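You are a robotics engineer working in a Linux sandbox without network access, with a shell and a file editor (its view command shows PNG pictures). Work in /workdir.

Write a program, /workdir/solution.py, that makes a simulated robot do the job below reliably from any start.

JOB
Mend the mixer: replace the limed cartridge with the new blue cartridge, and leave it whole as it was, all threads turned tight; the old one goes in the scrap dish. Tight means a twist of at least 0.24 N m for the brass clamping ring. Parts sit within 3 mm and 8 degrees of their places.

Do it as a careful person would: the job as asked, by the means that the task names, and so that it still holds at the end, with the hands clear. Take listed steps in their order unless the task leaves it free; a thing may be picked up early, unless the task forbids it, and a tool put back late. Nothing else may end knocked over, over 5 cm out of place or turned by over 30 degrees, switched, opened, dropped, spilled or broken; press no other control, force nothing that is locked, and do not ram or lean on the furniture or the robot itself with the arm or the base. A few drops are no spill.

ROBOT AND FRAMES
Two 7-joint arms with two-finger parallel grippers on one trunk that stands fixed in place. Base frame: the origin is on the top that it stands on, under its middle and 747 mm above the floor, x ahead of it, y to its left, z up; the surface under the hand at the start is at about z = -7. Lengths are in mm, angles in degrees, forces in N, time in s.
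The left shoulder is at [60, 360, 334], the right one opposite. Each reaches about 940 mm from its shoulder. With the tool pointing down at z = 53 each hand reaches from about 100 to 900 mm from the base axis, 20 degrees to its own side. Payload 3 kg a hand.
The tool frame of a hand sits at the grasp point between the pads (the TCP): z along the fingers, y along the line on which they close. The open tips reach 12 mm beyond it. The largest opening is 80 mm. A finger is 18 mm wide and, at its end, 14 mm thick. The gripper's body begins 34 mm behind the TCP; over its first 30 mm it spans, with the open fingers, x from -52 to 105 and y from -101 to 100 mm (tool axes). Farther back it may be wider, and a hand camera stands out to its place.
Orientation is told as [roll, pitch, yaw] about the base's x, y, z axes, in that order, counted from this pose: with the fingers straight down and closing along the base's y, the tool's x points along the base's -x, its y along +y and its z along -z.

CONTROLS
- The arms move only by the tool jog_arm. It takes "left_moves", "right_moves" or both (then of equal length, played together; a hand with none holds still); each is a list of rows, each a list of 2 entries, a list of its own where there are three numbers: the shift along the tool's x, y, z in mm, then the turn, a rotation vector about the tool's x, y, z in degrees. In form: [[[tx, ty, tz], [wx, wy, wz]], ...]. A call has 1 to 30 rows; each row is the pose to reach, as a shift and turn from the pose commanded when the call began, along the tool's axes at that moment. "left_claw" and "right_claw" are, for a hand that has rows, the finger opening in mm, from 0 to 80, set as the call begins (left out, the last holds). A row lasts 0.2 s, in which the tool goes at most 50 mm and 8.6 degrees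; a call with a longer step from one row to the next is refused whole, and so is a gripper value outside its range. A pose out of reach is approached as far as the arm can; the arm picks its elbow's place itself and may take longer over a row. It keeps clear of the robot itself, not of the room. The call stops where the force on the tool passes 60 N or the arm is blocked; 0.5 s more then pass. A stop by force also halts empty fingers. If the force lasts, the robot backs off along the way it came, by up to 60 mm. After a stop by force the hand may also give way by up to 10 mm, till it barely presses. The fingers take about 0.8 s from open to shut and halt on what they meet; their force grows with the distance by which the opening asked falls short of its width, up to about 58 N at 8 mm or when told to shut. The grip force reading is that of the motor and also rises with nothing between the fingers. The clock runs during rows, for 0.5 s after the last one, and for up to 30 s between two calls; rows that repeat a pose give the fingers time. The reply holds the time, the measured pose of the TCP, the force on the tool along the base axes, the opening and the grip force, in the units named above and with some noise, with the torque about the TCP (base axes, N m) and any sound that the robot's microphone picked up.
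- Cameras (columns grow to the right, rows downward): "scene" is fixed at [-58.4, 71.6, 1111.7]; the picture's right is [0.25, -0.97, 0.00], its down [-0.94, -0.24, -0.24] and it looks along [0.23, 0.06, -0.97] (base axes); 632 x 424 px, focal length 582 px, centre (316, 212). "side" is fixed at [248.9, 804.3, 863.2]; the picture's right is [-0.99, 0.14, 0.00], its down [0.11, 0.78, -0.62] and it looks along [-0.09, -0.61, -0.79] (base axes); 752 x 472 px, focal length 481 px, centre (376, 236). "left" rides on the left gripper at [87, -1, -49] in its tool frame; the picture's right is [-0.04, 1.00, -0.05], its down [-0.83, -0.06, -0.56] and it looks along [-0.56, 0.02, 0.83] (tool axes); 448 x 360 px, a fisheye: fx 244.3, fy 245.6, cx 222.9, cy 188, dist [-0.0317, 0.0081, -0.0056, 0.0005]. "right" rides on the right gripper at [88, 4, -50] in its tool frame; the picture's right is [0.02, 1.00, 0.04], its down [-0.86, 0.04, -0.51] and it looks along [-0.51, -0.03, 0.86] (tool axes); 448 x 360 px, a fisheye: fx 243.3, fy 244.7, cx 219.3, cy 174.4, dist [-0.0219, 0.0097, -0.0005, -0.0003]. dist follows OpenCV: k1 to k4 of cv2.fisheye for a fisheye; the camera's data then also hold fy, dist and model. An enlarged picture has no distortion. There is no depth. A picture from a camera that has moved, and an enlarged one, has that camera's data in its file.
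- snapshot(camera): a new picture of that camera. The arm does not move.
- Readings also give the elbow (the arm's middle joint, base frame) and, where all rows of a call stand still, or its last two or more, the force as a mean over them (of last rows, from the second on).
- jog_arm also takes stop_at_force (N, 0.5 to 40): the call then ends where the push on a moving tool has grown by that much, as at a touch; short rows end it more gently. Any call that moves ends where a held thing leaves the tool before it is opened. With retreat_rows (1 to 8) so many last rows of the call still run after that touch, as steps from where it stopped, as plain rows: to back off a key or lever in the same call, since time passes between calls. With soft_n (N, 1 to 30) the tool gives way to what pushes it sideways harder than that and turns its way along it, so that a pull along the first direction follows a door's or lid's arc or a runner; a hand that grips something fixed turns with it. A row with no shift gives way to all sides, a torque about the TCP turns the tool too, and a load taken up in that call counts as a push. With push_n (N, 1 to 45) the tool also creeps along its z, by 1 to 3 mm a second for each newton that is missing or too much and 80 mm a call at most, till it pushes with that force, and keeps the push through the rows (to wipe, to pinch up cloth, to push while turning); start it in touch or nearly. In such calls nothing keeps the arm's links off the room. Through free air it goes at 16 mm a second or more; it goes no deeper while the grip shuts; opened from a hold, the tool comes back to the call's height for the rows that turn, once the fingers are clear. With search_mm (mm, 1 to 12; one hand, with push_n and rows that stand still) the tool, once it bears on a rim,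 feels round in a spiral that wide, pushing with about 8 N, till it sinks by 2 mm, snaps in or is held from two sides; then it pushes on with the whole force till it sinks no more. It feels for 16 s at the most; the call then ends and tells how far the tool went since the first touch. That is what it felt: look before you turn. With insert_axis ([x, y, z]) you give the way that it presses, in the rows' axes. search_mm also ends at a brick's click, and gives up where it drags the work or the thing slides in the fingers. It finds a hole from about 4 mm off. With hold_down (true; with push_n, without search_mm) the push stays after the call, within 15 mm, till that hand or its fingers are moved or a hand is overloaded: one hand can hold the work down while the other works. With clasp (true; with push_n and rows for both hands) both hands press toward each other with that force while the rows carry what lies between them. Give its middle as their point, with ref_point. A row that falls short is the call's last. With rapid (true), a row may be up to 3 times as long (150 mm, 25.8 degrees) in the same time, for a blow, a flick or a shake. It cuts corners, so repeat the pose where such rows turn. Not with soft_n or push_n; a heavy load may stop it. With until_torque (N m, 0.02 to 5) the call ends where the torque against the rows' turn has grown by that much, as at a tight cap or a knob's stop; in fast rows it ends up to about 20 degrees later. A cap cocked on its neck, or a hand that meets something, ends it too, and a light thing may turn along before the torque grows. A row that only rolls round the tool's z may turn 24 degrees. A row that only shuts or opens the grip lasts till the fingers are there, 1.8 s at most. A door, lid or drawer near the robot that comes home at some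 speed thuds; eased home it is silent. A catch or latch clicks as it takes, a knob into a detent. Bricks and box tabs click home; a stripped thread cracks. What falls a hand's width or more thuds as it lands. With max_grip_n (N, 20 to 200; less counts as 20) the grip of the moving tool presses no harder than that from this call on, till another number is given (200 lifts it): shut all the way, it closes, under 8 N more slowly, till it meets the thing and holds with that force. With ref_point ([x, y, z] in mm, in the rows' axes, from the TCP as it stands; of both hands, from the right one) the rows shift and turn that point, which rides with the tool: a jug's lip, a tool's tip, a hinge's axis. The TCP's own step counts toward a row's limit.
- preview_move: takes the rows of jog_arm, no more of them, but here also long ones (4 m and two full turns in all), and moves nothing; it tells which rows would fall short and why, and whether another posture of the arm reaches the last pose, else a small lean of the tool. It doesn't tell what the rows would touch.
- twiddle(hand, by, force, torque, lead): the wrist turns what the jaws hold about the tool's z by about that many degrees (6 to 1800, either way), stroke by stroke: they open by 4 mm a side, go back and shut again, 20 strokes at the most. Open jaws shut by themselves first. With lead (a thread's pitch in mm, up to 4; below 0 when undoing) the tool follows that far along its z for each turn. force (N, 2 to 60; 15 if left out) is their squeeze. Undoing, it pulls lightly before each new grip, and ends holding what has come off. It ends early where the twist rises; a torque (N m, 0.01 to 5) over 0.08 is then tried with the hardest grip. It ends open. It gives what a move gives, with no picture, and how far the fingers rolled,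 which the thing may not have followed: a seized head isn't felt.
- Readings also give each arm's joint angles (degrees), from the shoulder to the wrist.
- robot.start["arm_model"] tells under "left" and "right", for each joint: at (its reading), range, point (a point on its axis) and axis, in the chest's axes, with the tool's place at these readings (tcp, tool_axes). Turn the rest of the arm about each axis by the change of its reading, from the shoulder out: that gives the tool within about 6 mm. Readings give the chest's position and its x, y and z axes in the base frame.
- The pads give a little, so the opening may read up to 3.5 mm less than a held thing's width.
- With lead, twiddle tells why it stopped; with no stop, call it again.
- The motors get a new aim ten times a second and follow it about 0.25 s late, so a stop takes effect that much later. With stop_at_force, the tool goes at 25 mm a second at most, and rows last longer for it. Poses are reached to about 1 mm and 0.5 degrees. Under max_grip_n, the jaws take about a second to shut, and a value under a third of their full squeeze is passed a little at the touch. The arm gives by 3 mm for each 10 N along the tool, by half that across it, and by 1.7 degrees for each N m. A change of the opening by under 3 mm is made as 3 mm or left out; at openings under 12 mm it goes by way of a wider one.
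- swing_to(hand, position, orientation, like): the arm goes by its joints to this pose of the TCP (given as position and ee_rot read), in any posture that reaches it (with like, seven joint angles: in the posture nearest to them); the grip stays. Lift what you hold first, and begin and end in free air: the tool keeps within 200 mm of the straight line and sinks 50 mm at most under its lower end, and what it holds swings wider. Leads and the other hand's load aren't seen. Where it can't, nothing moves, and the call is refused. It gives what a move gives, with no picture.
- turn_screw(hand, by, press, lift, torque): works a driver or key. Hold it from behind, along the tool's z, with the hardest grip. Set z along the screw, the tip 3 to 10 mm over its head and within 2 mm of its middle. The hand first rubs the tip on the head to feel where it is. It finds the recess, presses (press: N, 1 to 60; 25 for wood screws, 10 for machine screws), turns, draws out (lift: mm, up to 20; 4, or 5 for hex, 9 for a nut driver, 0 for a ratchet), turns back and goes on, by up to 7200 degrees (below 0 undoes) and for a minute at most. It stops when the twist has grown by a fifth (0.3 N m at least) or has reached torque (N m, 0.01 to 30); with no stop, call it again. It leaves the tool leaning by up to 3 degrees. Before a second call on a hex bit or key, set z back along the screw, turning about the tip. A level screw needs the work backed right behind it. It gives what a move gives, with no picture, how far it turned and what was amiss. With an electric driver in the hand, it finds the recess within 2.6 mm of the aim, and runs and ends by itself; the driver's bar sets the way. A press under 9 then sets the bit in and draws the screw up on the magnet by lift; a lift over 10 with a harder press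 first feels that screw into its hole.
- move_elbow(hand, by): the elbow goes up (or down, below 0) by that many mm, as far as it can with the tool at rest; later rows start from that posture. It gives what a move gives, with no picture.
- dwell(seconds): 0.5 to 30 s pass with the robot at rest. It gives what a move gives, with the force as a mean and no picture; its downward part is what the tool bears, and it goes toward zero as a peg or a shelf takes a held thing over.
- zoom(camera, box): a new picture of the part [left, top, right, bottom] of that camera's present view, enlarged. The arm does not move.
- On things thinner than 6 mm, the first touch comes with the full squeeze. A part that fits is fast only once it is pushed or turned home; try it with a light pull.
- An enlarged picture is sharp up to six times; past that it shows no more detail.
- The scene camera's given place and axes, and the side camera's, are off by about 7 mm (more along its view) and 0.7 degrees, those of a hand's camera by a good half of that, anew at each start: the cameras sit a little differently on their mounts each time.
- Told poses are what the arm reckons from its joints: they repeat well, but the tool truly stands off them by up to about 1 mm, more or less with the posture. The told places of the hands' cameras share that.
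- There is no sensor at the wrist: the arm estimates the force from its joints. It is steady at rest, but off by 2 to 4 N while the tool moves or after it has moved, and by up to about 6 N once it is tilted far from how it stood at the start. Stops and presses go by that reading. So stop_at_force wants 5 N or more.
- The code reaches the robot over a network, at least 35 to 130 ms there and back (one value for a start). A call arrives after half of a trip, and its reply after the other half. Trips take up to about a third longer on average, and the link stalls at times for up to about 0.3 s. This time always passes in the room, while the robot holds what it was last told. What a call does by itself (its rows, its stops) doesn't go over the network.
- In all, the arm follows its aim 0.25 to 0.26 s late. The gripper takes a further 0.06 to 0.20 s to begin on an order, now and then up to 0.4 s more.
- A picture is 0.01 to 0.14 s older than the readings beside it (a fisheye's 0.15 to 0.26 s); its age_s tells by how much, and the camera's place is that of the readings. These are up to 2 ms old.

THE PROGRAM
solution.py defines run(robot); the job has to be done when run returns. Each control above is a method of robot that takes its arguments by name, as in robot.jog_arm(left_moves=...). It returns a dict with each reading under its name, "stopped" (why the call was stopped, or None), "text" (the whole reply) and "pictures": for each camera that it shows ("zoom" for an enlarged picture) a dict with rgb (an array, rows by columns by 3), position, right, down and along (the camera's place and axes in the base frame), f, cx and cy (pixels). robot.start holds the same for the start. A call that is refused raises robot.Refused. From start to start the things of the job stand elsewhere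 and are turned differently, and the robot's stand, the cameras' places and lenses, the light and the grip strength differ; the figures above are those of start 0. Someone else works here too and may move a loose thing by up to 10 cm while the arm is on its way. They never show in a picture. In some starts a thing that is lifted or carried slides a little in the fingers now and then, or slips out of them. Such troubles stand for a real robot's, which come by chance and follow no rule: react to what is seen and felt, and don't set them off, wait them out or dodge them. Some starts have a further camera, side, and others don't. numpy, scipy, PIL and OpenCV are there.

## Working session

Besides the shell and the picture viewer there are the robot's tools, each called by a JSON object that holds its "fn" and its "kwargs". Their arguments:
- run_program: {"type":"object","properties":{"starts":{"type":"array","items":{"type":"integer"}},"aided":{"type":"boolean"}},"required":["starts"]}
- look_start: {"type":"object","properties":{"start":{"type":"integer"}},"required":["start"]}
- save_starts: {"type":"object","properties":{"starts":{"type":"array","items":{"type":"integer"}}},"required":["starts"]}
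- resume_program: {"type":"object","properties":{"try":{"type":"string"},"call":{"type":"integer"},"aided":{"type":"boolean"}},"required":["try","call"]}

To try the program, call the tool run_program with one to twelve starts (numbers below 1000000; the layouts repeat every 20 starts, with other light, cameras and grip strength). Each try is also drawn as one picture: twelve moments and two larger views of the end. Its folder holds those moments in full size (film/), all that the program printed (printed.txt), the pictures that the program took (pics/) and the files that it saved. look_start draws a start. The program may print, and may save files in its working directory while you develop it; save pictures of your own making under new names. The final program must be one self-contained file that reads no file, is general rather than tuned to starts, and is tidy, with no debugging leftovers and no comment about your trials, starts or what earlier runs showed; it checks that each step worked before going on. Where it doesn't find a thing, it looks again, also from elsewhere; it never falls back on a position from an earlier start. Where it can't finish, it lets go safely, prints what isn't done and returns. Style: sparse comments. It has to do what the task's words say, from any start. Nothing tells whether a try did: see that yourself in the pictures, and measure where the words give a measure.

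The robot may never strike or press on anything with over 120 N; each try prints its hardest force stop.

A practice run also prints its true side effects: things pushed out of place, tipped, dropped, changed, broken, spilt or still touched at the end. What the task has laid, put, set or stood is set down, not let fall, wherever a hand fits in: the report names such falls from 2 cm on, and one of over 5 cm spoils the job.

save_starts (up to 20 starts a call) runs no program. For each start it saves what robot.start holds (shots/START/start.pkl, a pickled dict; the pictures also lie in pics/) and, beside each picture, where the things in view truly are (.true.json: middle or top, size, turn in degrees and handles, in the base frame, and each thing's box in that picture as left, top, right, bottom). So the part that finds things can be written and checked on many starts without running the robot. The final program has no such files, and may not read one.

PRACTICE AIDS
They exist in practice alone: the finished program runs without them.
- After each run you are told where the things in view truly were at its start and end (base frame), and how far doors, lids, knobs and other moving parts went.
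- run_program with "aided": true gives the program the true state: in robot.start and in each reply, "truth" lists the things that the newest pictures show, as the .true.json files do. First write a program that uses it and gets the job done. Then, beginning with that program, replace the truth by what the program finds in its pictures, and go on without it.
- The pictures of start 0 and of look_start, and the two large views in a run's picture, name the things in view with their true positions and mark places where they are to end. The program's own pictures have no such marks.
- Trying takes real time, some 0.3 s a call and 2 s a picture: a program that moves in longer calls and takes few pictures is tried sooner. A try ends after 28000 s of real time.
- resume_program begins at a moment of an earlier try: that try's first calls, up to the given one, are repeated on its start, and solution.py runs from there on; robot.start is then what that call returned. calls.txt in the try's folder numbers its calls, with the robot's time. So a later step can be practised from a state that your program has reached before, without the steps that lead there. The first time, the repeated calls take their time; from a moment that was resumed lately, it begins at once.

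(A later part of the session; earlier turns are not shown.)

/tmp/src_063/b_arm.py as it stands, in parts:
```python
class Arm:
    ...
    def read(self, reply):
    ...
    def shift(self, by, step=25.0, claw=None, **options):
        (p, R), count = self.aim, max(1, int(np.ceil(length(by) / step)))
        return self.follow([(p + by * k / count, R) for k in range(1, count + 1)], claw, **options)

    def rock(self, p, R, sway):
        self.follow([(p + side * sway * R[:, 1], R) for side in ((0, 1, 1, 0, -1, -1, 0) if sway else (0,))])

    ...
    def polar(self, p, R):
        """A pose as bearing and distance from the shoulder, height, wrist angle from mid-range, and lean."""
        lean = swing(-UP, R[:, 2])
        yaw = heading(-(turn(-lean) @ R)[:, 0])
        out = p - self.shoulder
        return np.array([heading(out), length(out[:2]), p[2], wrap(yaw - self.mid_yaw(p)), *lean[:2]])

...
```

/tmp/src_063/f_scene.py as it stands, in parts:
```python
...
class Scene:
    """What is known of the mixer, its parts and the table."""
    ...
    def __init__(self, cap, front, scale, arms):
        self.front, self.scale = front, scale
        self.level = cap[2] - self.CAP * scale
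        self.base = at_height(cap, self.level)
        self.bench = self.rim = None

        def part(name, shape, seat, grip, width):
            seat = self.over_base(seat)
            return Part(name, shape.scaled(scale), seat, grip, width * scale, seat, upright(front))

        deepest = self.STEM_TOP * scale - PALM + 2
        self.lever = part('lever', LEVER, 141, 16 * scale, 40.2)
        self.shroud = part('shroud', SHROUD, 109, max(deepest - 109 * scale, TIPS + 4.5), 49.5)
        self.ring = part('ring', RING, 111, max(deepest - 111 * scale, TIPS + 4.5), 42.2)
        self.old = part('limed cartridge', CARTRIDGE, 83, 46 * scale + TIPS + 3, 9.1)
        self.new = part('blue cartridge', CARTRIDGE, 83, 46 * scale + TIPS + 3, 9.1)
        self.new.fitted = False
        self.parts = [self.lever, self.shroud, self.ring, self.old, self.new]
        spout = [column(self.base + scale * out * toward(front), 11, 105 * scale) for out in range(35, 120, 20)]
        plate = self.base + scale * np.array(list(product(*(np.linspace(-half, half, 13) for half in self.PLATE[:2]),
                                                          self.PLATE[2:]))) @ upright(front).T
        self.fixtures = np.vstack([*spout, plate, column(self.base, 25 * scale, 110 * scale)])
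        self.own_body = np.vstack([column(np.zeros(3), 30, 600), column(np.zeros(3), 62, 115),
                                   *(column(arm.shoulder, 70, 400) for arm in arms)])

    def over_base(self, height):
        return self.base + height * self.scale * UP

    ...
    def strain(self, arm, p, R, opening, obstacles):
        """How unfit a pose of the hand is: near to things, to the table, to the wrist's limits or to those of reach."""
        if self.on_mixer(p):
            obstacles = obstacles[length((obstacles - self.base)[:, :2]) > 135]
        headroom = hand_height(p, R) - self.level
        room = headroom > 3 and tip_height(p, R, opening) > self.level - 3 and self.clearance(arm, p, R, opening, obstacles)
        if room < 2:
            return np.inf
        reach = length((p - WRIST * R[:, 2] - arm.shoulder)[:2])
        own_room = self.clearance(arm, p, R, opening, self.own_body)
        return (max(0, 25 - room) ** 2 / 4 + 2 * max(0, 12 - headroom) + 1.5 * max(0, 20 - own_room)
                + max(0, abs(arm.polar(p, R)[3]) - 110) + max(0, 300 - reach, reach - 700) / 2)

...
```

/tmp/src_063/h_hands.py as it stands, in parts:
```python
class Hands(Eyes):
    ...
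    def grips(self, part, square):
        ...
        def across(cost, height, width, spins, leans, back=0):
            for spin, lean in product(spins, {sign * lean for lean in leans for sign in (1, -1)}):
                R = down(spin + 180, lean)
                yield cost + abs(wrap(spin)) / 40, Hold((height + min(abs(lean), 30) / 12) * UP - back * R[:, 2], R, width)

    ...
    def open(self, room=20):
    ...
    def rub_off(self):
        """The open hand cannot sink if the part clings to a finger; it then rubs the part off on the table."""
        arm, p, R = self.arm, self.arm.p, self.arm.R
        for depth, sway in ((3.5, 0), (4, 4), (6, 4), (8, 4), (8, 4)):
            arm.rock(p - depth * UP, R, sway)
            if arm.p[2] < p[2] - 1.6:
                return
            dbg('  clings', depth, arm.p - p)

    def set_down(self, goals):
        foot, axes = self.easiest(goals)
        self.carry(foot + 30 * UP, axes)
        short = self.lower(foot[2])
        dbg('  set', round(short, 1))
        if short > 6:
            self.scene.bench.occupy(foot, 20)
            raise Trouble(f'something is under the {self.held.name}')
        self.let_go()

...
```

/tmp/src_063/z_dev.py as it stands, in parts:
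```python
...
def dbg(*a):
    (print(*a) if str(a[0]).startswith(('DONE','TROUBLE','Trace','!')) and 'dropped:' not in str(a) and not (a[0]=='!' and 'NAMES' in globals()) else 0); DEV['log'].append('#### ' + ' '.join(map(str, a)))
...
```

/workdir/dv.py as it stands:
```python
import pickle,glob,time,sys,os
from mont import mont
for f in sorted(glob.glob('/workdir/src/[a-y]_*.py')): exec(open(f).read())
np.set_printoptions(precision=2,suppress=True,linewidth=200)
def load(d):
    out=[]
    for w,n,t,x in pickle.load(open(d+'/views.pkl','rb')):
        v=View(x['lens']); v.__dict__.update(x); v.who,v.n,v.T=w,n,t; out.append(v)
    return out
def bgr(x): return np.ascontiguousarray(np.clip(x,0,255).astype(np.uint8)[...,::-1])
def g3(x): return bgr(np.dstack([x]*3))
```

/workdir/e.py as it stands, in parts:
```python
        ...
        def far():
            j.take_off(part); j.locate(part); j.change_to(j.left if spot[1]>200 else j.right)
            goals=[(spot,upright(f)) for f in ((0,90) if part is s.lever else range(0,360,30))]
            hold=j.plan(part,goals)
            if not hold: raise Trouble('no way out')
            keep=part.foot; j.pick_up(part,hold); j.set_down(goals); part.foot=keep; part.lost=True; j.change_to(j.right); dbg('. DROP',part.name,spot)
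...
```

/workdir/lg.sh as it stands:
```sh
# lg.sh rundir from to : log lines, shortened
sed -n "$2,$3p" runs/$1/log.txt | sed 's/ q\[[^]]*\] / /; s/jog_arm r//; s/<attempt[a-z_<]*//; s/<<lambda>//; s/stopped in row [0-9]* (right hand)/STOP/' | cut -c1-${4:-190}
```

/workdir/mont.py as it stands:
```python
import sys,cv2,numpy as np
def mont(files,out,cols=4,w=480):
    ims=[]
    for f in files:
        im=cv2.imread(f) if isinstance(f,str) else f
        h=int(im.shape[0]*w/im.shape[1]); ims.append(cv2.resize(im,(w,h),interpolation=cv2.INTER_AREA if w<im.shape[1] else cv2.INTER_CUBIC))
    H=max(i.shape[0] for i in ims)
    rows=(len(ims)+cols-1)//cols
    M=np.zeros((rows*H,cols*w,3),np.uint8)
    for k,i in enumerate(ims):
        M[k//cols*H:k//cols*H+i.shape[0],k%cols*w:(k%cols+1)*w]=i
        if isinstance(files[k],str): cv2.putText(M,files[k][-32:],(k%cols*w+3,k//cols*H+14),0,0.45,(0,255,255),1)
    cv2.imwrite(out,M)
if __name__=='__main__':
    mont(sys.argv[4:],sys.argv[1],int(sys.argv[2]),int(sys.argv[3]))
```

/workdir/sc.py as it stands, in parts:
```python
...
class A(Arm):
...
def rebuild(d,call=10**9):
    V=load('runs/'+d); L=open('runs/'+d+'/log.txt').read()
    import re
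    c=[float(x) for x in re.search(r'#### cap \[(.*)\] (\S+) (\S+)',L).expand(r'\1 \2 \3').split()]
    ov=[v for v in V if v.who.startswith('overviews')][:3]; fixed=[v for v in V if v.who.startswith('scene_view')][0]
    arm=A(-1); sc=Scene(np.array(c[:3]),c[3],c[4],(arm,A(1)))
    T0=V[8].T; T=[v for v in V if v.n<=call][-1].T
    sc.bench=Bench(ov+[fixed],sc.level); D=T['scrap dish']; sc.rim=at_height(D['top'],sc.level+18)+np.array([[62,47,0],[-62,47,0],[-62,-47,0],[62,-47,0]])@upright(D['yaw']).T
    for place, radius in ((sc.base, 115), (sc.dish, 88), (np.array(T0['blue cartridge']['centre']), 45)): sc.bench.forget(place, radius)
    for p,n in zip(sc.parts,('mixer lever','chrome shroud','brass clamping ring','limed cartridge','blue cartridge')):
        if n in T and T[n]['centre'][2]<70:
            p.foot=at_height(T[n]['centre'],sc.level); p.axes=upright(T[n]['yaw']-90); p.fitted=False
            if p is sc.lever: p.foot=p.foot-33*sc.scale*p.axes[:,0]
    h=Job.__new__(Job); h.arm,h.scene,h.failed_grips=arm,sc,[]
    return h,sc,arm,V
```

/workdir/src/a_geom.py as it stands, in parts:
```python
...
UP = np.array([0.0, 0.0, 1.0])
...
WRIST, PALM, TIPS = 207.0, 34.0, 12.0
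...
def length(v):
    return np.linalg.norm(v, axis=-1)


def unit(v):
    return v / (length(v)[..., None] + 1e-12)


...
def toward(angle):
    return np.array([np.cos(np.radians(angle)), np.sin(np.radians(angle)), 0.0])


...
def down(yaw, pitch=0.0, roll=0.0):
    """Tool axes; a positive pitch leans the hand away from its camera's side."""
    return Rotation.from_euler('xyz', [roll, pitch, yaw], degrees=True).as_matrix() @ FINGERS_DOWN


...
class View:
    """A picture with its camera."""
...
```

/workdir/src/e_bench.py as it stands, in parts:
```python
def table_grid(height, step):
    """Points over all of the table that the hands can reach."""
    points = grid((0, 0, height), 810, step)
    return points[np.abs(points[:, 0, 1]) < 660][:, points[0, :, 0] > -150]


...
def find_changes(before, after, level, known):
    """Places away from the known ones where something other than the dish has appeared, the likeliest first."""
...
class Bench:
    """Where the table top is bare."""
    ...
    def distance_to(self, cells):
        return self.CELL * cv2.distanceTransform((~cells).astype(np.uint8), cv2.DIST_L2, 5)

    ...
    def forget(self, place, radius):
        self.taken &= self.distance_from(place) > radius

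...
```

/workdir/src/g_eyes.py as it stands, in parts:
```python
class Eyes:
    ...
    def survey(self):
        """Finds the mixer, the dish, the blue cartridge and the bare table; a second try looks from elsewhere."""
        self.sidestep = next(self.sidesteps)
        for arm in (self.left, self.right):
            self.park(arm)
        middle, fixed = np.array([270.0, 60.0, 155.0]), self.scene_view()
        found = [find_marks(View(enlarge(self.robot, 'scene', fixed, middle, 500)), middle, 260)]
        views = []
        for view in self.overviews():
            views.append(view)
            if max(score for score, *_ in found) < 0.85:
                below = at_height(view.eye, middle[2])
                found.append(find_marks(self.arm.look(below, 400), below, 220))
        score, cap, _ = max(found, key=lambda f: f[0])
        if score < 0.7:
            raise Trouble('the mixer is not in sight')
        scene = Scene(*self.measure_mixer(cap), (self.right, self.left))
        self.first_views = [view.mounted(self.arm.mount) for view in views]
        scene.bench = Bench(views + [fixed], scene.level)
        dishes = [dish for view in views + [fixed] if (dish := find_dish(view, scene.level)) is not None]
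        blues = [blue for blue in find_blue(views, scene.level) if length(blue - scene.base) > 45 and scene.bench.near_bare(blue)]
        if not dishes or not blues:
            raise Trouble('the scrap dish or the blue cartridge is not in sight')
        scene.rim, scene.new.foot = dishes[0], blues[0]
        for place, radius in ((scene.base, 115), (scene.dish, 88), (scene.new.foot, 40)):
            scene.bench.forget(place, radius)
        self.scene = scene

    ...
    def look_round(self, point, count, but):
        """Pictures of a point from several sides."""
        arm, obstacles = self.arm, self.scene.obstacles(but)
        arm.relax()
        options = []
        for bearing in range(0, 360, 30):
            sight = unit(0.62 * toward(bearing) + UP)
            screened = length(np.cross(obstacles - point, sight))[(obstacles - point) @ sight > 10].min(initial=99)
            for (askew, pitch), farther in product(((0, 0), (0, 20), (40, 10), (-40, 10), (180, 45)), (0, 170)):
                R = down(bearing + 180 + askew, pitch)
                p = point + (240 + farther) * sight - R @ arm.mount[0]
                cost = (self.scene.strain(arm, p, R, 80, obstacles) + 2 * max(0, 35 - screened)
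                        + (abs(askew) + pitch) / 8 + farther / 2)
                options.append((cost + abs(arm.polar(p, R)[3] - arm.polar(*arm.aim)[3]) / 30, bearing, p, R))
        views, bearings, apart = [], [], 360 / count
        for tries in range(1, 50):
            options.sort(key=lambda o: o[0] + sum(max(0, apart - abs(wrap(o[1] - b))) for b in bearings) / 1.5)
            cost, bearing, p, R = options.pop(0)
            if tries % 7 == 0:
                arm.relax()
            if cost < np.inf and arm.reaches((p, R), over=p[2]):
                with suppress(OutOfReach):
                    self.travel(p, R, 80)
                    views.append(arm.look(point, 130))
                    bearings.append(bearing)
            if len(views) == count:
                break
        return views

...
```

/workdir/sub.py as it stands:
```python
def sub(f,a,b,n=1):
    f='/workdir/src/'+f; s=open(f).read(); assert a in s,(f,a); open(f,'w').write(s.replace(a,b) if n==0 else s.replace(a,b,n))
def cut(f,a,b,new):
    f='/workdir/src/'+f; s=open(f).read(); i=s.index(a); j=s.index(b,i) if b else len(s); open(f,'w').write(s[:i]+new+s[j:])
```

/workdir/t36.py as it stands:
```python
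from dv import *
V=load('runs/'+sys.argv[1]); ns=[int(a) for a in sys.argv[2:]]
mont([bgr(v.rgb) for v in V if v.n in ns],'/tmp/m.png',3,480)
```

```bash
cd /workdir; cat > /tmp/p.py <<'E'
import sys; sys.path.insert(0,'/workdir')
from sub import *
cut('g_eyes.py',"        for bearing in range(0, 360, 30):\n            sight","        views, bearings, apart",'''        for bearing, (slope, distance) in product(range(0, 360, 30), ((0.62, 240), (0.62, 410), (1.1, 400))):
            sight = unit(slope * toward(bearing) + UP)
            screened = length(np.cross(obstacles - point, sight))[(obstacles - point) @ sight > 10].min(initial=99)
            for askew, pitch in ((0, 0), (0, 20), (40, 10), (-40, 10), (180, 45)) if slope < 1 else ((0, 0), (180, 45)):
                R = down(bearing + 180 + askew, pitch)
                p = point + distance * sight - R @ arm.mount[0]
                cost = (self.scene.strain(arm, p, R, 80, obstacles) + 2 * max(0, 35 - screened)
                        + (abs(askew) + pitch) / 8 + distance / 2)
                options.append((cost + abs(arm.polar(p, R)[3] - arm.polar(*arm.aim)[3]) / 30, bearing, p, R))
''')
sub('f_scene.py',"max(0, 300 - reach, reach - 700) / 2)","max(0, 300 - reach, reach - 700, 6 * (reach - 800)) / 2)")
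sub('f_scene.py',"LEVER, 141, 16 * scale, 40.2","LEVER, 141, TIPS + 4.5, 40.2")
sub('h_hands.py',"min(abs(lean), 30) / 12","min(abs(lean), 30) / 10")
cut('h_hands.py',"        for depth, sway in ((3.5, 0)","    def set_down",'''        arm.shift(-3.5 * UP, 1)
        for depth in (4, 6, 8, 8):
            if arm.p[2] < p[2] - 1.6:
                return
            dbg('  clings', depth, arm.p - p)
            arm.rock(p - depth * UP, R, 4)

''')
E
python3 /tmp/p.py; sh b.sh; grep -h clings runs/06[1-5]*/log.txt | head -20
```

```text
####   clings 3.5 [ 0.1  0.6 -1.5]
####   clings 4 [-0.4 -0.8 -1.4]
####   clings 3.5 [ 0.2  0.1 -1.4]
####   clings 4 [ 2.9 -1.5 -1.4]
####   clings 6 [ 3.7 -2.2 -1.5]
####   clings 8 [ 4.5 -2.5 -1.4]
####   clings 8 [ 4.3 -2.4 -1.4]
####   clings 3.5 [ 0.2  0.  -1.5]
```

{"fn": "run_program", "kwargs": {"starts": [114,115,116,117,118,119,120,121,122,123,124,125], "aided": true}}

```text
start 114: the program ran to its end; ended at 1020 s after 630 calls; force stops 1, the hardest at 156 N; side effects: none; picture: runs/066_start114/film.png
truly, at the start (base frame, mm): blue cartridge middle [246.0, 14.0, 31.0], turned 141.0 degrees; chrome shroud middle [249.0, 159.0, 110.0], turned -78.0 degrees; mixer lever middle [218.0, 152.0, 141.0], turned -78.0 degrees; scrap dish top [141.0, -28.0, -1.0], turned -2.0 degrees; basin mixer leaflet middle [484.0, 434.0, 134.0], turned -82.0 degrees
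truly, at the end (base frame, mm): blue cartridge middle [247.0, 158.0, 110.0], turned -83.0 degrees; chrome shroud middle [249.0, 159.0, 110.0], turned -78.0 degrees; mixer lever middle [218.0, 152.0, 141.0], turned -78.0 degrees; limed cartridge middle [141.0, -28.0, 35.0], turned 92.0 degrees; scrap dish top [141.0, -27.0, -1.0], turned -2.0 degrees
! step: the lever does not come up
! step: the right hand was stopped in row 10 (right hand): the force on the tool passed its limit at 156 N (the readings are from after the stop); the c
! step: the right hand was stopped in row 7 (right hand): the held thing left the tool; the commanded pose is now the measured one
! step: the right hand was stopped in row 15 (right hand): the held thing left the tool; the commanded pose is now the measured one
The mixer is mended, and the limed cartridge is in the scrap dish.
DONE
calls 630 time 1020.4

start 115: the program ran to its end; ended at 589 s after 376 calls; force stops 0; side effects: none; picture: runs/066_start115/film.png
truly, at the start (base frame, mm): blue cartridge middle [244.0, 221.0, 34.0], turned -56.0 degrees; chrome shroud middle [302.0, 143.0, 113.0], turned -85.0 degrees; mixer lever middle [270.0, 140.0, 146.0], turned -85.0 degrees; scrap dish top [128.0, -185.0, 1.0], turned -125.0 degrees; basin mixer leaflet middle [570.0, 455.0, 134.0], turned -80.0 degrees
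truly, at the end (base frame, mm): blue cartridge middle [300.0, 143.0, 114.0], turned -86.0 degrees; chrome shroud middle [302.0, 143.0, 113.0], turned -85.0 degrees; mixer lever middle [269.0, 141.0, 146.0], turned -86.0 degrees; limed cartridge middle [125.0, -187.0, 38.0], turned -60.0 degrees; scrap dish top [128.0, -185.0, 1.0], turned -125.0 degrees
The mixer is mended, and the limed cartridge is in the scrap dish.
DONE
calls 376 time 589.4

start 116: the program ran to its end; ended at 1280 s after 633 calls; force stops 0; side effects: none; picture: runs/066_start116/film.png
truly, at the start (base frame, mm): blue cartridge middle [216.0, -183.0, 35.0], turned -141.0 degrees; chrome shroud middle [294.0, 3.0, 118.0], turned -83.0 degrees; mixer lever middle [260.0, -1.0, 151.0], turned -83.0 degrees; scrap dish top [114.0, -98.0, 1.0], turned -179.0 degrees; basin mixer leaflet middle [550.0, 327.0, 122.0], turned -62.0 degrees
truly, at the end (base frame, mm): blue cartridge middle [292.0, 3.0, 118.0], turned -82.0 degrees; chrome shroud middle [294.0, 3.0, 118.0], turned -89.0 degrees; mixer lever middle [260.0, -1.0, 151.0], turned -83.0 degrees; limed cartridge middle [112.0, -98.0, 39.0], turned -89.0 degrees; scrap dish top [114.0, -98.0, 1.0], turned -179.0 degrees
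! step: the shroud does not come up
! step: the right hand was stopped in row 27 (right hand): the held thing left the tool; the commanded pose is now the measured one
! step: the right hand was stopped in row 7 (right hand): the held thing left the tool; the commanded pose is now the measured one
! step: the shroud does not come up
The mixer is mended, and the limed cartridge is in the scrap dish.
DONE
calls 633 time 1280.0

start 117: the program ran to its end; ended at 575 s after 376 calls; force stops 0; side effects: none; picture: runs/066_start117/film.png
truly, at the start (base frame, mm): blue cartridge middle [391.0, -10.0, 35.0], turned -31.0 degrees; chrome shroud middle [250.0, 28.0, 110.0], turned -76.0 degrees; mixer lever middle [220.0, 21.0, 141.0], turned -76.0 degrees; scrap dish top [226.0, -147.0, 3.0], turned -54.0 degrees; basin mixer leaflet middle [508.0, 320.0, 140.0], turned -85.0 degrees
truly, at the end (base frame, mm): blue cartridge middle [248.0, 28.0, 110.0], turned -78.0 degrees; chrome shroud middle [250.0, 28.0, 110.0], turned -76.0 degrees; mixer lever middle [220.0, 21.0, 141.0], turned -76.0 degrees; limed cartridge middle [224.0, -147.0, 38.0], turned -89.0 degrees; scrap dish top [226.0, -147.0, 3.0], turned -54.0 degrees
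The mixer is mended, and the limed cartridge is in the scrap dish.
DONE
calls 376 time 574.6

start 118: the program ran to its end; ended at 577 s after 383 calls; force stops 0; side effects: none; picture: runs/066_start118/film.png
truly, at the start (base frame, mm): blue cartridge middle [315.0, 83.0, 35.0], turned 138.0 degrees; chrome shroud middle [234.0, 79.0, 119.0], turned -80.0 degrees; mixer lever middle [201.0, 73.0, 152.0], turned -80.0 degrees; scrap dish top [208.0, -132.0, 1.0], turned -32.0 degrees; basin mixer leaflet middle [460.0, 337.0, 137.0], turned -77.0 degrees
truly, at the end (base frame, mm): blue cartridge middle [233.0, 78.0, 119.0], turned -80.0 degrees; chrome shroud middle [234.0, 79.0, 119.0], turned -80.0 degrees; mixer lever middle [201.0, 73.0, 152.0], turned -81.0 degrees; limed cartridge middle [205.0, -132.0, 39.0], turned -89.0 degrees; scrap dish top [208.0, -132.0, 1.0], turned -32.0 degrees
The mixer is mended, and the limed cartridge is in the scrap dish.
DONE
calls 383 time 576.5

start 119: the program ran to its end; ended at 824 s after 518 calls; force stops 0; side effects: none; picture: runs/066_start119/film.png
truly, at the start (base frame, mm): blue cartridge middle [153.0, 62.0, 32.0], turned -121.0 degrees; chrome shroud middle [310.0, 47.0, 116.0], turned -83.0 degrees; mixer lever middle [275.0, 43.0, 151.0], turned -83.0 degrees; scrap dish top [412.0, -185.0, -3.0], turned -77.0 degrees; basin mixer leaflet middle [556.0, 479.0, 135.0], turned -83.0 degrees; red scrap dish middle [412.0, -185.0, 4.0], turned -77.0 degrees
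truly, at the end (base frame, mm): blue cartridge middle [308.0, 47.0, 117.0], turned -83.0 degrees; chrome shroud middle [310.0, 47.0, 116.0], turned -82.0 degrees; mixer lever middle [275.0, 43.0, 151.0], turned -83.0 degrees; limed cartridge middle [409.0, -184.0, 36.0], turned -118.0 degrees; scrap dish top [413.0, -185.0, -3.0], turned -77.0 degrees
! step: the right hand was stopped in row 12 (right hand): the held thing left the tool; the commanded pose is now the measured one
! step: the ring does not come up
! step: the right hand was stopped in row 6 (right hand): the held thing left the tool; the commanded pose is now the measured one
The mixer is mended, and the limed cartridge is in the scrap dish.
DONE
calls 518 time 824.2

start 120: the program ran to its end; ended at 680 s after 384 calls; force stops 0; side effects: none; picture: runs/066_start120/film.png
truly, at the start (base frame, mm): blue cartridge middle [252.0, 161.0, 33.0], turned -74.0 degrees; chrome shroud middle [199.0, 77.0, 119.0], turned -77.0 degrees; mixer lever middle [165.0, 69.0, 153.0], turned -77.0 degrees; scrap dish top [76.0, -139.0, -3.0], turned 13.0 degrees; basin mixer leaflet middle [474.0, 401.0, 122.0], turned -86.0 degrees
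truly, at the end (base frame, mm): blue cartridge middle [197.0, 77.0, 119.0], turned -72.0 degrees; chrome shroud middle [199.0, 77.0, 119.0], turned -77.0 degrees; mixer lever middle [165.0, 70.0, 153.0], turned -78.0 degrees; limed cartridge middle [75.0, -138.0, 37.0], turned -90.0 degrees; scrap dish top [76.0, -139.0, -3.0], turned 13.0 degrees
The mixer is mended, and the limed cartridge is in the scrap dish.
DONE
calls 384 time 679.5

start 121: the program ran to its end; ended at 655 s after 440 calls; force stops 0; side effects: none; picture: runs/066_start121/film.png
truly, at the start (base frame, mm): blue cartridge middle [325.0, 117.0, 29.0], turned -107.0 degrees; chrome shroud middle [260.0, 152.0, 105.0], turned -80.0 degrees; mixer lever middle [230.0, 147.0, 135.0], turned -80.0 degrees; scrap dish top [151.0, -195.0, -2.0], turned -88.0 degrees; basin mixer leaflet middle [580.0, 387.0, 126.0], turned -78.0 degrees
truly, at the end (base frame, mm): blue cartridge middle [259.0, 152.0, 105.0], turned -83.0 degrees; chrome shroud middle [260.0, 152.0, 105.0], turned -81.0 degrees; mixer lever middle [229.0, 149.0, 135.0], turned -85.0 degrees; limed cartridge middle [149.0, -199.0, 33.0], turned -59.0 degrees; scrap dish top [151.0, -195.0, -2.0], turned -88.0 degrees
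! step: the right hand was stopped in row 15 (right hand): the held thing left the tool; the commanded pose is now the measured one
! step: the right hand was stopped in row 4 (right hand): the held thing left the tool; the commanded pose is now the measured one
The mixer is mended, and the limed cartridge is in the scrap dish.
DONE
calls 440 time 654.3

start 122: the program ran to its end; ended at 826 s after 512 calls; force stops 0; side effects: none; picture: runs/066_start122/film.png
truly, at the start (base frame, mm): blue cartridge middle [105.0, 138.0, 28.0], turned -75.0 degrees; chrome shroud middle [265.0, 206.0, 111.0], turned -82.0 degrees; mixer lever middle [232.0, 201.0, 145.0], turned -82.0 degrees; scrap dish top [211.0, -18.0, -6.0], turned -132.0 degrees; basin mixer leaflet middle [512.0, 592.0, 114.0], turned -67.0 degrees
truly, at the end (base frame, mm): blue cartridge middle [264.0, 206.0, 111.0], turned -82.0 degrees; chrome shroud middle [265.0, 206.0, 111.0], turned -82.0 degrees; mixer lever middle [232.0, 201.0, 145.0], turned -81.0 degrees; limed cartridge middle [210.0, -18.0, 32.0], turned -89.0 degrees; scrap dish top [211.0, -18.0, -6.0], turned -132.0 degrees
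! step: the ring does not come up
The mixer is mended, and the limed cartridge is in the scrap dish.
DONE
calls 512 time 825.7

start 123: the program ran to its end; ended at 617 s after 391 calls; force stops 0; side effects: none; picture: runs/066_start123/film.png
truly, at the start (base frame, mm): blue cartridge middle [342.0, 18.0, 32.0], turned -160.0 degrees; chrome shroud middle [302.0, 124.0, 106.0], turned -93.0 degrees; mixer lever middle [272.0, 126.0, 136.0], turned -93.0 degrees; scrap dish top [208.0, -175.0, 2.0], turned -99.0 degrees; basin mixer leaflet middle [605.0, 281.0, 127.0], turned -113.0 degrees
truly, at the end (base frame, mm): blue cartridge middle [301.0, 125.0, 106.0], turned -93.0 degrees; chrome shroud middle [302.0, 124.0, 106.0], turned -93.0 degrees; mixer lever middle [272.0, 126.0, 136.0], turned -92.0 degrees; limed cartridge middle [207.0, -175.0, 36.0], turned -88.0 degrees; scrap dish top [208.0, -175.0, 2.0], turned -99.0 degrees
The mixer is mended, and the limed cartridge is in the scrap dish.
DONE
calls 391 time 617.1

start 124: the program ran to its end; ended at 562 s after 379 calls; force stops 0; side effects: none; picture: runs/066_start124/film.png
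truly, at the start (base frame, mm): blue cartridge middle [244.0, 48.0, 34.0], turned 164.0 degrees; chrome shroud middle [304.0, 216.0, 115.0], turned -87.0 degrees; mixer lever middle [271.0, 214.0, 148.0], turned -87.0 degrees; scrap dish top [257.0, -73.0, 0.0], turned -105.0 degrees; basin mixer leaflet middle [621.0, 606.0, 128.0], turned -103.0 degrees; red scrap dish middle [257.0, -73.0, 7.0], turned -105.0 degrees
truly, at the end (base frame, mm): blue cartridge middle [303.0, 216.0, 115.0], turned -84.0 degrees; chrome shroud middle [304.0, 216.0, 115.0], turned -87.0 degrees; mixer lever middle [271.0, 215.0, 148.0], turned -88.0 degrees; limed cartridge middle [254.0, -73.0, 38.0], turned -89.0 degrees; scrap dish top [257.0, -72.0, 0.0], turned -105.0 degrees
The mixer is mended, and the limed cartridge is in the scrap dish.
DONE
calls 379 time 561.6

start 125: the program ran to its end; ended at 638 s after 427 calls; force stops 0; side effects: none; picture: runs/066_start125/film.png
truly, at the start (base frame, mm): blue cartridge middle [207.0, -163.0, 37.0], turned 34.0 degrees; chrome shroud middle [259.0, 57.0, 116.0], turned -77.0 degrees; mixer lever middle [228.0, 50.0, 148.0], turned -77.0 degrees; scrap dish top [406.0, 95.0, 4.0], turned -162.0 degrees; basin mixer leaflet middle [476.0, 522.0, 131.0], turned -86.0 degrees; red scrap dish middle [406.0, 95.0, 11.0], turned -162.0 degrees
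truly, at the end (base frame, mm): blue cartridge middle [257.0, 57.0, 116.0], turned -76.0 degrees; chrome shroud middle [259.0, 57.0, 116.0], turned -77.0 degrees; mixer lever middle [228.0, 50.0, 148.0], turned -77.0 degrees; limed cartridge middle [403.0, 95.0, 40.0], turned -59.0 degrees; scrap dish top [406.0, 95.0, 4.0], turned -162.0 degrees
The mixer is mended, and the limed cartridge is in the scrap dish.
DONE
calls 427 time 637.6
```

```bash
cd /workdir; cp -r src /tmp/src_066; n=$(grep -n 'at 156 N' runs/066_start114/log.txt | head -1 | cut -d: -f1); sh lg.sh 066_start114 $((n-42)) $((n+8)) 200 | grep -vE 'preview|zoom|snapshot'; sed -n ${n}p runs/066_start114/log.txt;  python3 t36.py 066_start114 $(sed -n $((n-25)),${n}p runs/066_start114/log.txt | grep -E 'zoom' | cut -d' ' -f1)
```

```text
44 take<pick_up<lift_for<put_aside  t55.9  p[249.5, 159.2, 145.6] [0.1, 0.1, 12.0] F[0.0, 0.1, 1.5] Tz0.17 w52.2/0.1  
45 close<take<pick_up<lift_for  t57.2 {'max_grip_n': 70, 'right_claw': 0.0} p[249.5, 158.9, 145.4] [0.1, 0.1, 12.0] F[2.5, 1.6, 1.2] Tz0.08 w37.9/39.2  
46 work_loose<pick_up<lift_for<put_aside  t58.0  p[248.7, 158.4, 149.1] [0.1, 0.1, 12.0] F[0.1, 0.1, -0.5] Tz-0.06 w37.9/39.1  pop
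        T mixer lever [217.0, 152.0, 145.0] y-78.0 t0 z[132.0, 158.0]
####   loose lever 4 0 pop
47 lift_clear<pick_up<lift_for<put_aside  t59.2  p[249.3, 158.3, 178.9] [0.1, 0.1, 12.1] F[-0.6, 1.1, -0.3] Tz-0.35 w0.0/29.5 STOP: the held thing left the tool; the commanded pose is now the measured
        T mixer lever [218.0, 150.0, 142.0] y-75.0 t0 z[129.0, 155.0]
#### ! step: the lever does not come up
48 park<recover jog_arm l t60.0  p[400.2, 449.6, 589.7] [0.0, 0.0, 0.0] F[-0.1, 1.4, -0.9] Tz0.13 w79.9/0.0  
49 recover  t61.3  p[248.9, 158.0, 240.2] [0.1, 0.1, 12.0] F[-0.5, -0.2, 0.0] Tz-0.08 w0.0/30.0  
50 overviews<likely_places<locate<take_off  t64.4 {'right_claw': 80.0} p[238.9, -120.5, 429.8] [0.2, 21.9, 20.0] F[0.7, 1.0, -0.4] Tz-0.04 w79.9/0.1  
52 overviews<likely_places<locate<take_off  t66.6 {'right_claw': 80.0} p[400.1, -40.5, 419.4] [-0.2, 22.0, 9.7] F[-0.8, -1.2, 0.8] Tz-0.3 w79.9/0.1  
54 overviews<likely_places<locate<take_off  t69.2 {'right_claw': 80.0} p[299.3, 169.8, 420.0] [-0.1, 22.1, 54.9] F[-0.6, 0.1, 0.3] Tz0.03 w79.9/0.0  
57 travel<look_round<locate<take_off  t76.8 {'right_claw': 80.0} p[117.6, -142.5, 122.0] [0.1, 45.1, 60.2] F[-0.6, 0.2, 0.7] Tz0.17 w79.9/0.1  
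63 travel<look_round<locate<take_off  t80.5 {'right_claw': 80.0} p[195.7, -268.8, 122.5] [0.0, 44.9, 0.0] F[0.6, -1.1, -1.5] Tz-0.14 w79.9/0.1  
70 travel<look_round<locate<take_off  t86.2 {'right_claw': 80.0} p[51.5, -510.5, 266.5] [0.5, 45.0, -89.6] F[1.3, -1.0, 0.7] Tz0.15 w79.9/0.1  
#### locate lever [  31.7 -266.    11.3] [ 0.2 -0.9  0.4] [-217.1 -424.2 -151.1] 0.24
72 look_round<locate<take_off  t100.6  p[51.4, -510.2, 360.1] [0.1, 44.8, -89.8] F[0.7, -0.5, -0.8] Tz-0.11 w79.9/0.0  
73 look_round<locate<take_off swing_to r t103.8 {'hand': 'right', 'position': [380, -100, 380], 'orientation': [0, 0, 84], 'like': [39, -25, 0, 137, 0, 70, -45]} p[380.2, -99.8, 379.8] [0.1, 0.0, 84.2
75 travel<look_round<locate<take_off  t107.9 {'right_claw': 80.0} p[730.2, -95.8, 153.0] [-0.2, 10.0, 99.5] F[0.6, -1.2, -0.1] Tz0.03 w79.9/0.1  
78 travel<look_round<locate<take_off  t111.5 {'right_claw': 80.0} p[680.7, 12.5, 123.1] [0.0, 45.0, 149.7] F[1.8, 2.2, 0.8] Tz-0.08 w79.9/0.0  
81 travel<look_round<locate<take_off  t114.5 {'right_claw': 80.0} p[771.2, -14.7, 291.7] [3.6, 32.4, 165.0] F[-2.7, 1.4, 1.5] Tz-0.15 w79.9/0.0 STOP: the force on the tool passed its limit at 156 N (t
#### ! step: the right hand was STOP: the force on the tool passed its limit at 156 N (the readings are from after the stop); the c
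82 park<recover jog_arm l t115.3  p[400.6, 449.3, 589.7] [0.0, 0.0, 0.0] F[-0.3, -0.9, 0.3] Tz0.15 w79.9/0.0  
83 open<recover  t116.0 {'right_claw': 80.0} p[771.1, -14.7, 291.7] [3.6, 32.4, 165.0] F[-2.5, 1.5, 1.8] Tz-0.13 w79.9/0.1  
84 recover  t117.2  p[771.5, -14.6, 351.2] [4.0, 31.8, 165.1] F[1.9, 1.0, 0.5] Tz-0.2 w79.9/0.1  
85 overviews<likely_places<locate<take_off  t122.7 {'right_claw': 80.0} p[241.4, -118.8, 435.4] [-0.1, 22.7, 20.0] F[0.3, 0.1, 0.4] Tz-0.04 w79.9/0.0  
86 overviews<likely_places<locate<take_off  t123.7 {'right_claw': 80.0} p[240.1, -120.2, 429.9] [-0.1, 22.2, 20.0] F[-0.4, -1.9, 2.2] Tz0.09 w79.9/0.1  
88 overviews<likely_places<locate<take_off  t125.9 {'right_claw': 80.0} p[400.1, -40.4, 419.9] [0.0, 22.2, 9.8] F[-1.3, -0.9, 1.4] Tz0.11 w79.9/0.1  
81 travel<look_round<locate<take_off jog_arm r t114.5 {'right_claw': 80.0} p[771.2, -14.7, 291.7] [3.6, 32.4, 165.0] F[-2.7, 1.4, 1.5] Tz-0.15 w79.9/0.0 q[36, 37, -9, 78, -28, 47, -118] stopped in row 10 (right hand): the force on the tool passed its limit at 156 N (the readings are fr 
```

View /tmp/m.png

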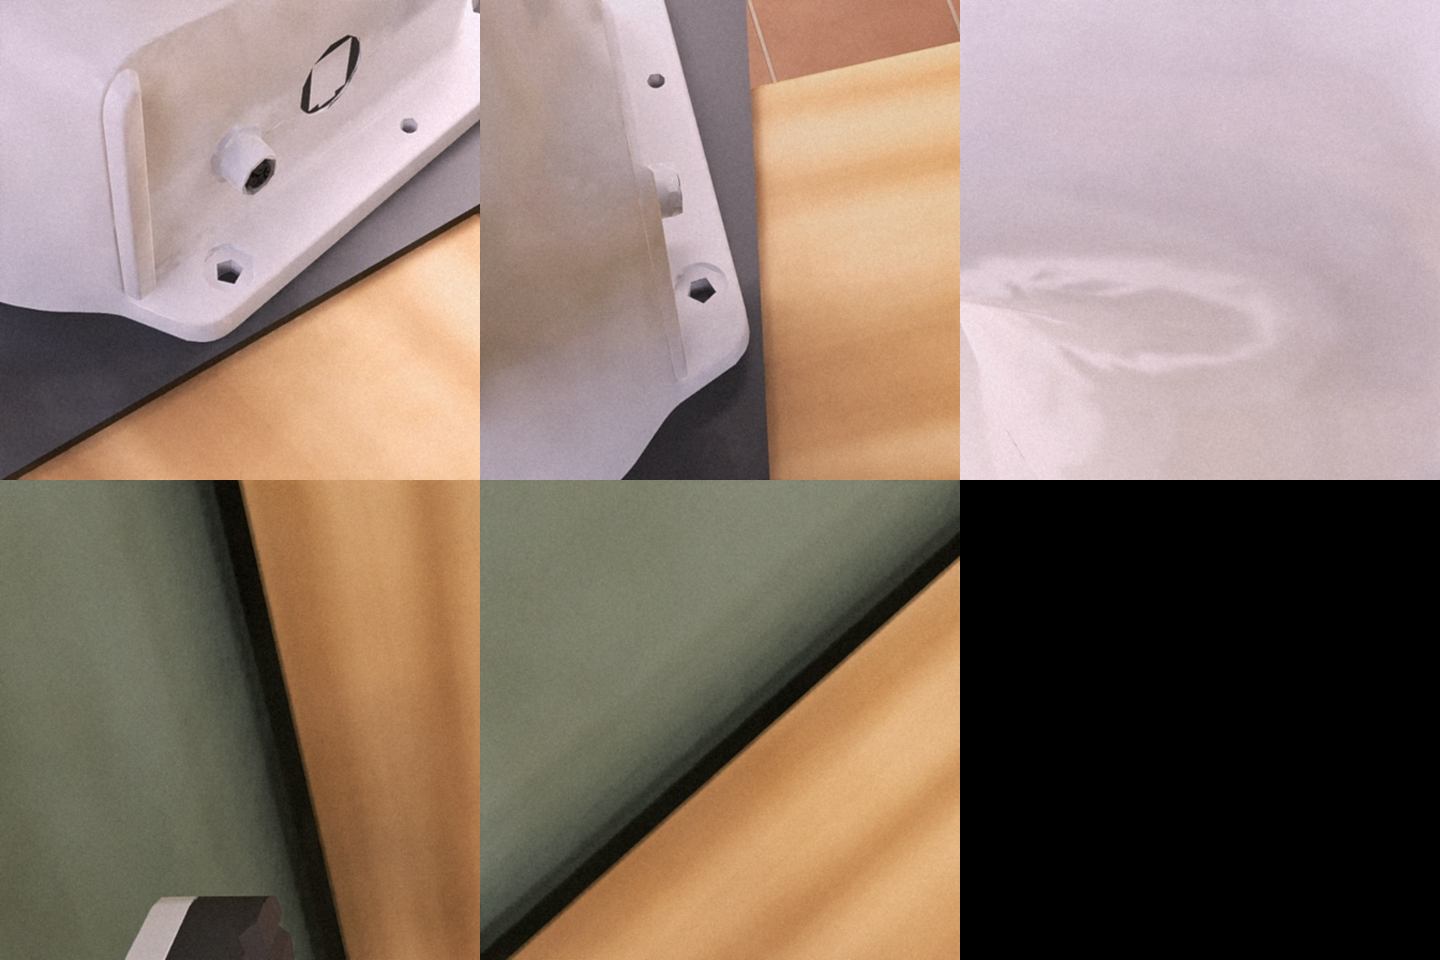

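```bash
cd /workdir; ls runs/066_start114 runs/066_start114/film | head -30; python3 mont.py /tmp/m.png 3 480 $(ls runs/066_start114/film/*.png | head -3) $(ls shots/*/pics/*side.png | head -6)
```

```text
runs/066_start114:
calls.txt
film
film.png
log.txt
pics
printed.txt
solution.py
views.pkl

runs/066_start114/film:
00_0s.png
01_32s.png
02_57s.png
03_108s.png
04_166s.png
05_219s.png
06_329s.png
07_410s.png
08_562s.png
09_779s.png
10_874s.png
11_1020s.png
```

View /tmp/m.png

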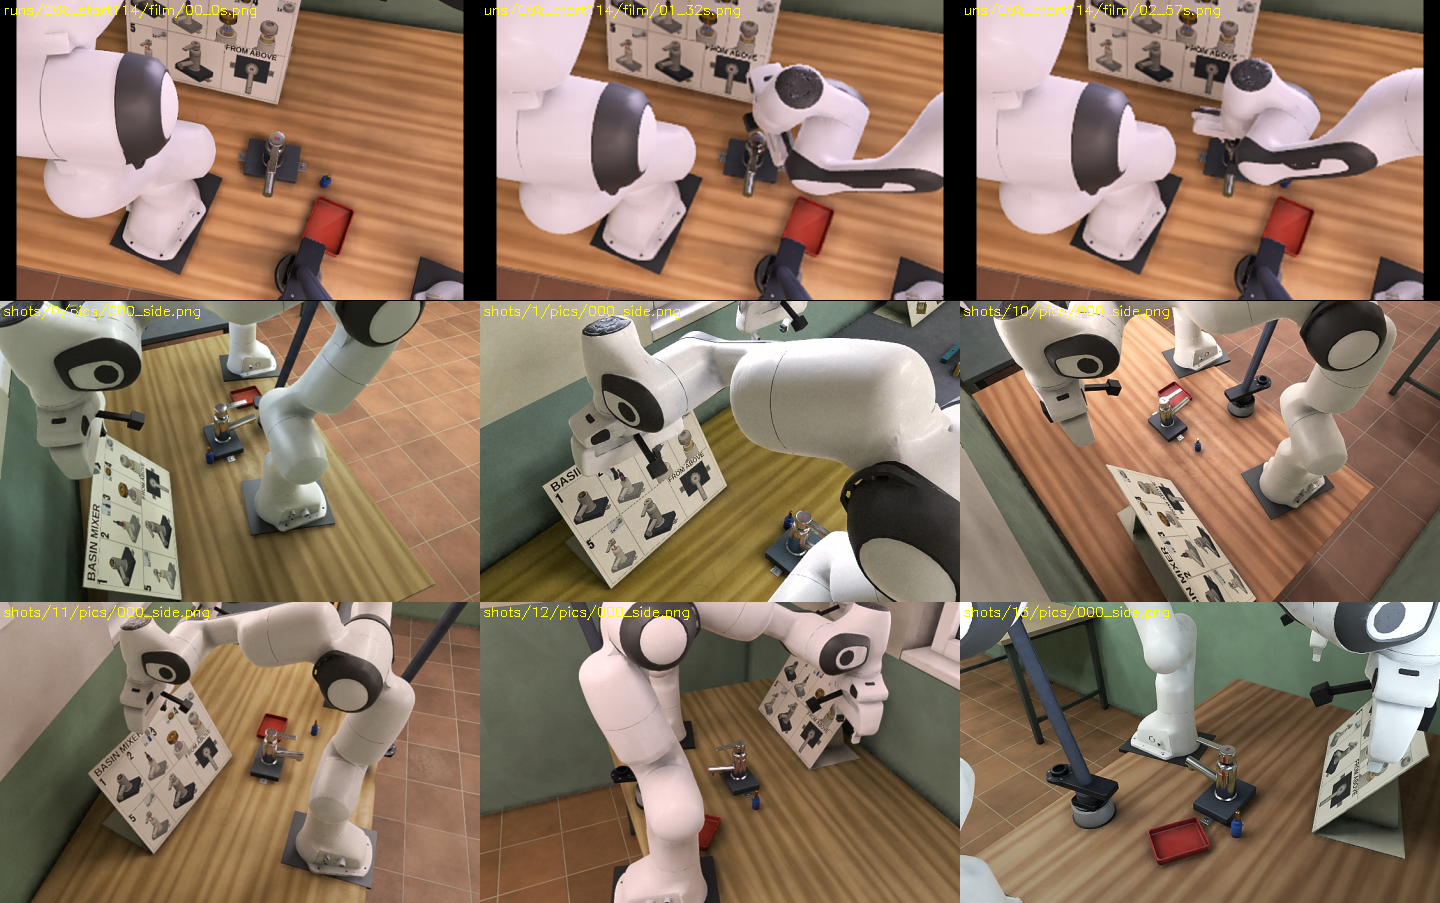

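```bash
cd /workdir; cat > t39.py <<'E'
# collect lost-part events
from sc import *
import re
NAMES={'lever':'mixer lever','shroud':'chrome shroud','ring':'brass clamping ring','limed':'limed cartridge','blue':'blue cartridge'}
EV=[]
for d in sorted(os.listdir('runs')):
    if d<'053' or not os.path.exists('runs/'+d+'/log.txt'): continue
    L=open('runs/'+d+'/log.txt').read().split('\n')
    if not any('likely_places' in l for l in L) or not any('#### cap [' in l for l in L): continue
    h,sc,arm,V=rebuild(d,40); byn={v.n:v for v in V}
    capn=max(int(l.split()[0]) for l in L if 'measure_mixer' in l)
    first=[v for v in V if v.who.startswith('overviews<survey') and v.n<capn][-3:]; fixed=[v for v in V if v.who.startswith('scene_view') and v.n<capn][-1]
    ns=[]; seen=set(); last=None
    for l in L:
        if 'left the tool' in l and ' p[' in l or 'DROP' in l or 'close<' in l:
            m=re.search(r'\[([^\]]*)\]',l[l.find(' p[') if ' p[' in l else 0:]); last=np.array(m[1].replace(',',' ').split(),float)
        if 'likely_places' in l and 'snapshot' in l: ns.append(int(l.split()[0]))
        if l.startswith('#### locate') and len(ns)>=3:
            name=NAMES[l.split()[2]]; vs=[byn[n] for n in ns[-3:]]; ns=[]
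            if name not in vs[-1].T: continue
            key=(name,tuple(np.round(np.array(vs[-1].T[name]['centre'])/8)))
            if key in seen: continue
            seen.add(key); EV.append(dict(run=d,name=name,first=[v.__dict__ for v in first],fixed=fixed.__dict__,views=[v.__dict__ for v in vs],T=vs[-1].T,T0=first[-1].T,cap=(sc.over_base(sc.CAP),sc.front,sc.scale),last=last))
pickle.dump(EV,open('/tmp/lost.pkl','wb')); print(len(EV))
E
time python3 t39.py
```

```text
153
real	0m6.675s
user	0m3.704s
sys	0m2.014s
```

```bash
cd /workdir; cat > t40.py <<'E'
from sc import *
import dv
EV=pickle.load(open('/tmp/lost.pkl','rb'))
def mk(d):
    v=View(d['lens']); v.__dict__.update(d); return v
NAMES=('mixer lever','chrome shroud','brass clamping ring','limed cartridge','blue cartridge')
keep={}
def pk(votes,points,level): keep['v'],keep['p']=votes,points; return []
dv.peaks=pk
B={}; out=[]
for e in EV:
    sc=Scene(*e['cap'],(A(-1),A(1))); first=[mk(d) for d in e['first']]; views=[mk(d) for d in e['views']]; T=e['T']
    if e['run'] not in B:
        b=Bench(first+[mk(e['fixed'])],sc.level)
        for place,r in ((sc.base,115),(np.array(e['T0']['scrap dish']['top']),88),(np.array(e['T0']['blue cartridge']['centre']),40)): b.forget(place,r)
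        B[e['run']]=b
    b=B[e['run']]; known=[]
    for n in NAMES:
        if n!=e['name'] and n in T and length((np.array(T[n]['centre'])-sc.base)[:2])>40:
            c=np.array(T[n]['centre']); known+= [c+o*toward(T[n]['yaw']-90) for o in (-33,7,42)] if n==NAMES[0] else [c]
    if e['name']!=NAMES[0]: pass
    find_changes(first,views,sc.level,known)
    v,p=keep['v'],keep['p']; D=cv2.resize(b.distance_to(b.taken),v.shape[::-1])
    out.append(dict(run=e['run'],name=e['name'],v=v.astype(np.float32),D=D,level=sc.level,base=sc.base,front=sc.front,c=np.array(T[e['name']]['centre']),last=e['last'],dish=np.array(T['scrap dish']['top'])))
pickle.dump(out,open('/tmp/votes.pkl','wb'))
E
time python3 t40.py; cat > t41.py <<'E'
from dv import *
O=pickle.load(open('/tmp/votes.pkl','rb'))
rows=[]
for o in O:
    p=table_grid(o['level'],3); v=o['v']*(o['D']>8); c=o['c']; r=55 if 'lever' in o['name'] else 35
    d=length((p-c)[...,:2]); tv=v[d<r].max(); far=length((p-o['base'])[...,:2])
    fv=v*(d>r+40)*(far>25); k=np.unravel_index(fv.argmax(),v.shape); ff=(fv*(far>200)).max()
    kind='mixer' if c[2]>80 else 'dish' if length((c-o['dish'])[:2])<50 else 'table'
    rows.append((kind,tv,fv.max(),ff,length((c-o['last'])[:2]),length((o['last']-o['base'])[:2]),o['run'],o['name'],far[k],o['v'][d<r].max()))
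for kind in ('table','dish','mixer'):
    R=[r for r in rows if r[0]==kind]; print(kind,len(R))
    for i,n in ((1,'true'),(2,'false'),(3,'false far'),(4,'dist'),(5,'slip from axis')): print('  ',n,np.percentile([r[i] for r in R],[0,5,25,50,75,95,100]))
for r in rows:
    if r[0]!='mixer' and r[1]<r[2]: print(r[6],r[7],r[0],'true %.2f (%.2f) false %.2f at %.0f'%(r[1],r[9],r[2],r[8]))
E
python3 t41.py
```

```text
table 142
   true [0.12 0.49 0.78 1.09 1.31 1.57 1.91]
   false [0.27 0.32 0.45 0.56 0.68 0.87 1.07]
   false far [0.11 0.14 0.18 0.25 0.35 0.64 1.07]
   dist [  0.2    1.75  33.41  68.6  122.61 229.93 440.16]
   slip from axis [  0.14   0.85  98.04 164.76 217.78 425.97 661.18]
dish 5
   true [0.42 0.46 0.64 0.67 0.68 1.24 1.38]
   false [0.57 0.58 0.58 0.63 0.68 0.83 0.87]
   false far [0.17 0.21 0.37 0.38 0.39 0.5  0.53]
   dist [ 23.77  24.84  29.1   35.92 157.46 201.95 213.07]
   slip from axis [ 69.02  96.94 208.62 309.26 364.82 370.87 372.39]
mixer 6
   true [0.17 0.2  0.31 0.48 0.52 0.68 0.74]
   false [0.17 0.2  0.31 0.62 1.02 1.26 1.31]
   false far [0.17 0.18 0.18 0.26 0.38 0.85 1.01]
   dist [  1.02   1.52  10.36  48.92  78.48 158.68 183.97]
   slip from axis [  0.36   0.37   0.42  32.6   64.83 153.83 183.49]
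056_start74 blue cartridge table true 0.44 (0.44) false 0.64 at 62
056_start76 limed cartridge dish true 0.68 (0.68) false 0.87 at 71
056_start77 brass clamping ring table true 0.12 (0.12) false 1.07 at 357
056_start77 limed cartridge table true 0.63 (0.63) false 0.65 at 27
058_start76 limed cartridge table true 0.44 (0.58) false 0.50 at 26
059_start74 limed cartridge table true 0.62 (0.62) false 0.65 at 62
060_start80 limed cartridge table true 0.44 (0.44) false 0.68 at 48
060_start81 limed cartridge dish true 0.42 (0.42) false 0.68 at 56
060_start83 blue cartridge table true 0.22 (0.22) false 0.42 at 53
060_start84 blue cartridge table true 0.23 (0.23) false 0.73 at 78
065_start106 mixer lever table true 0.62 (0.62) false 0.68 at 57
065_start112 mixer lever table true 0.49 (0.49) false 0.60 at 46
065_start112 mixer lever table true 0.44 (0.44) false 0.56 at 29
real	0m42.497s
user	0m40.412s
sys	0m3.497s
```

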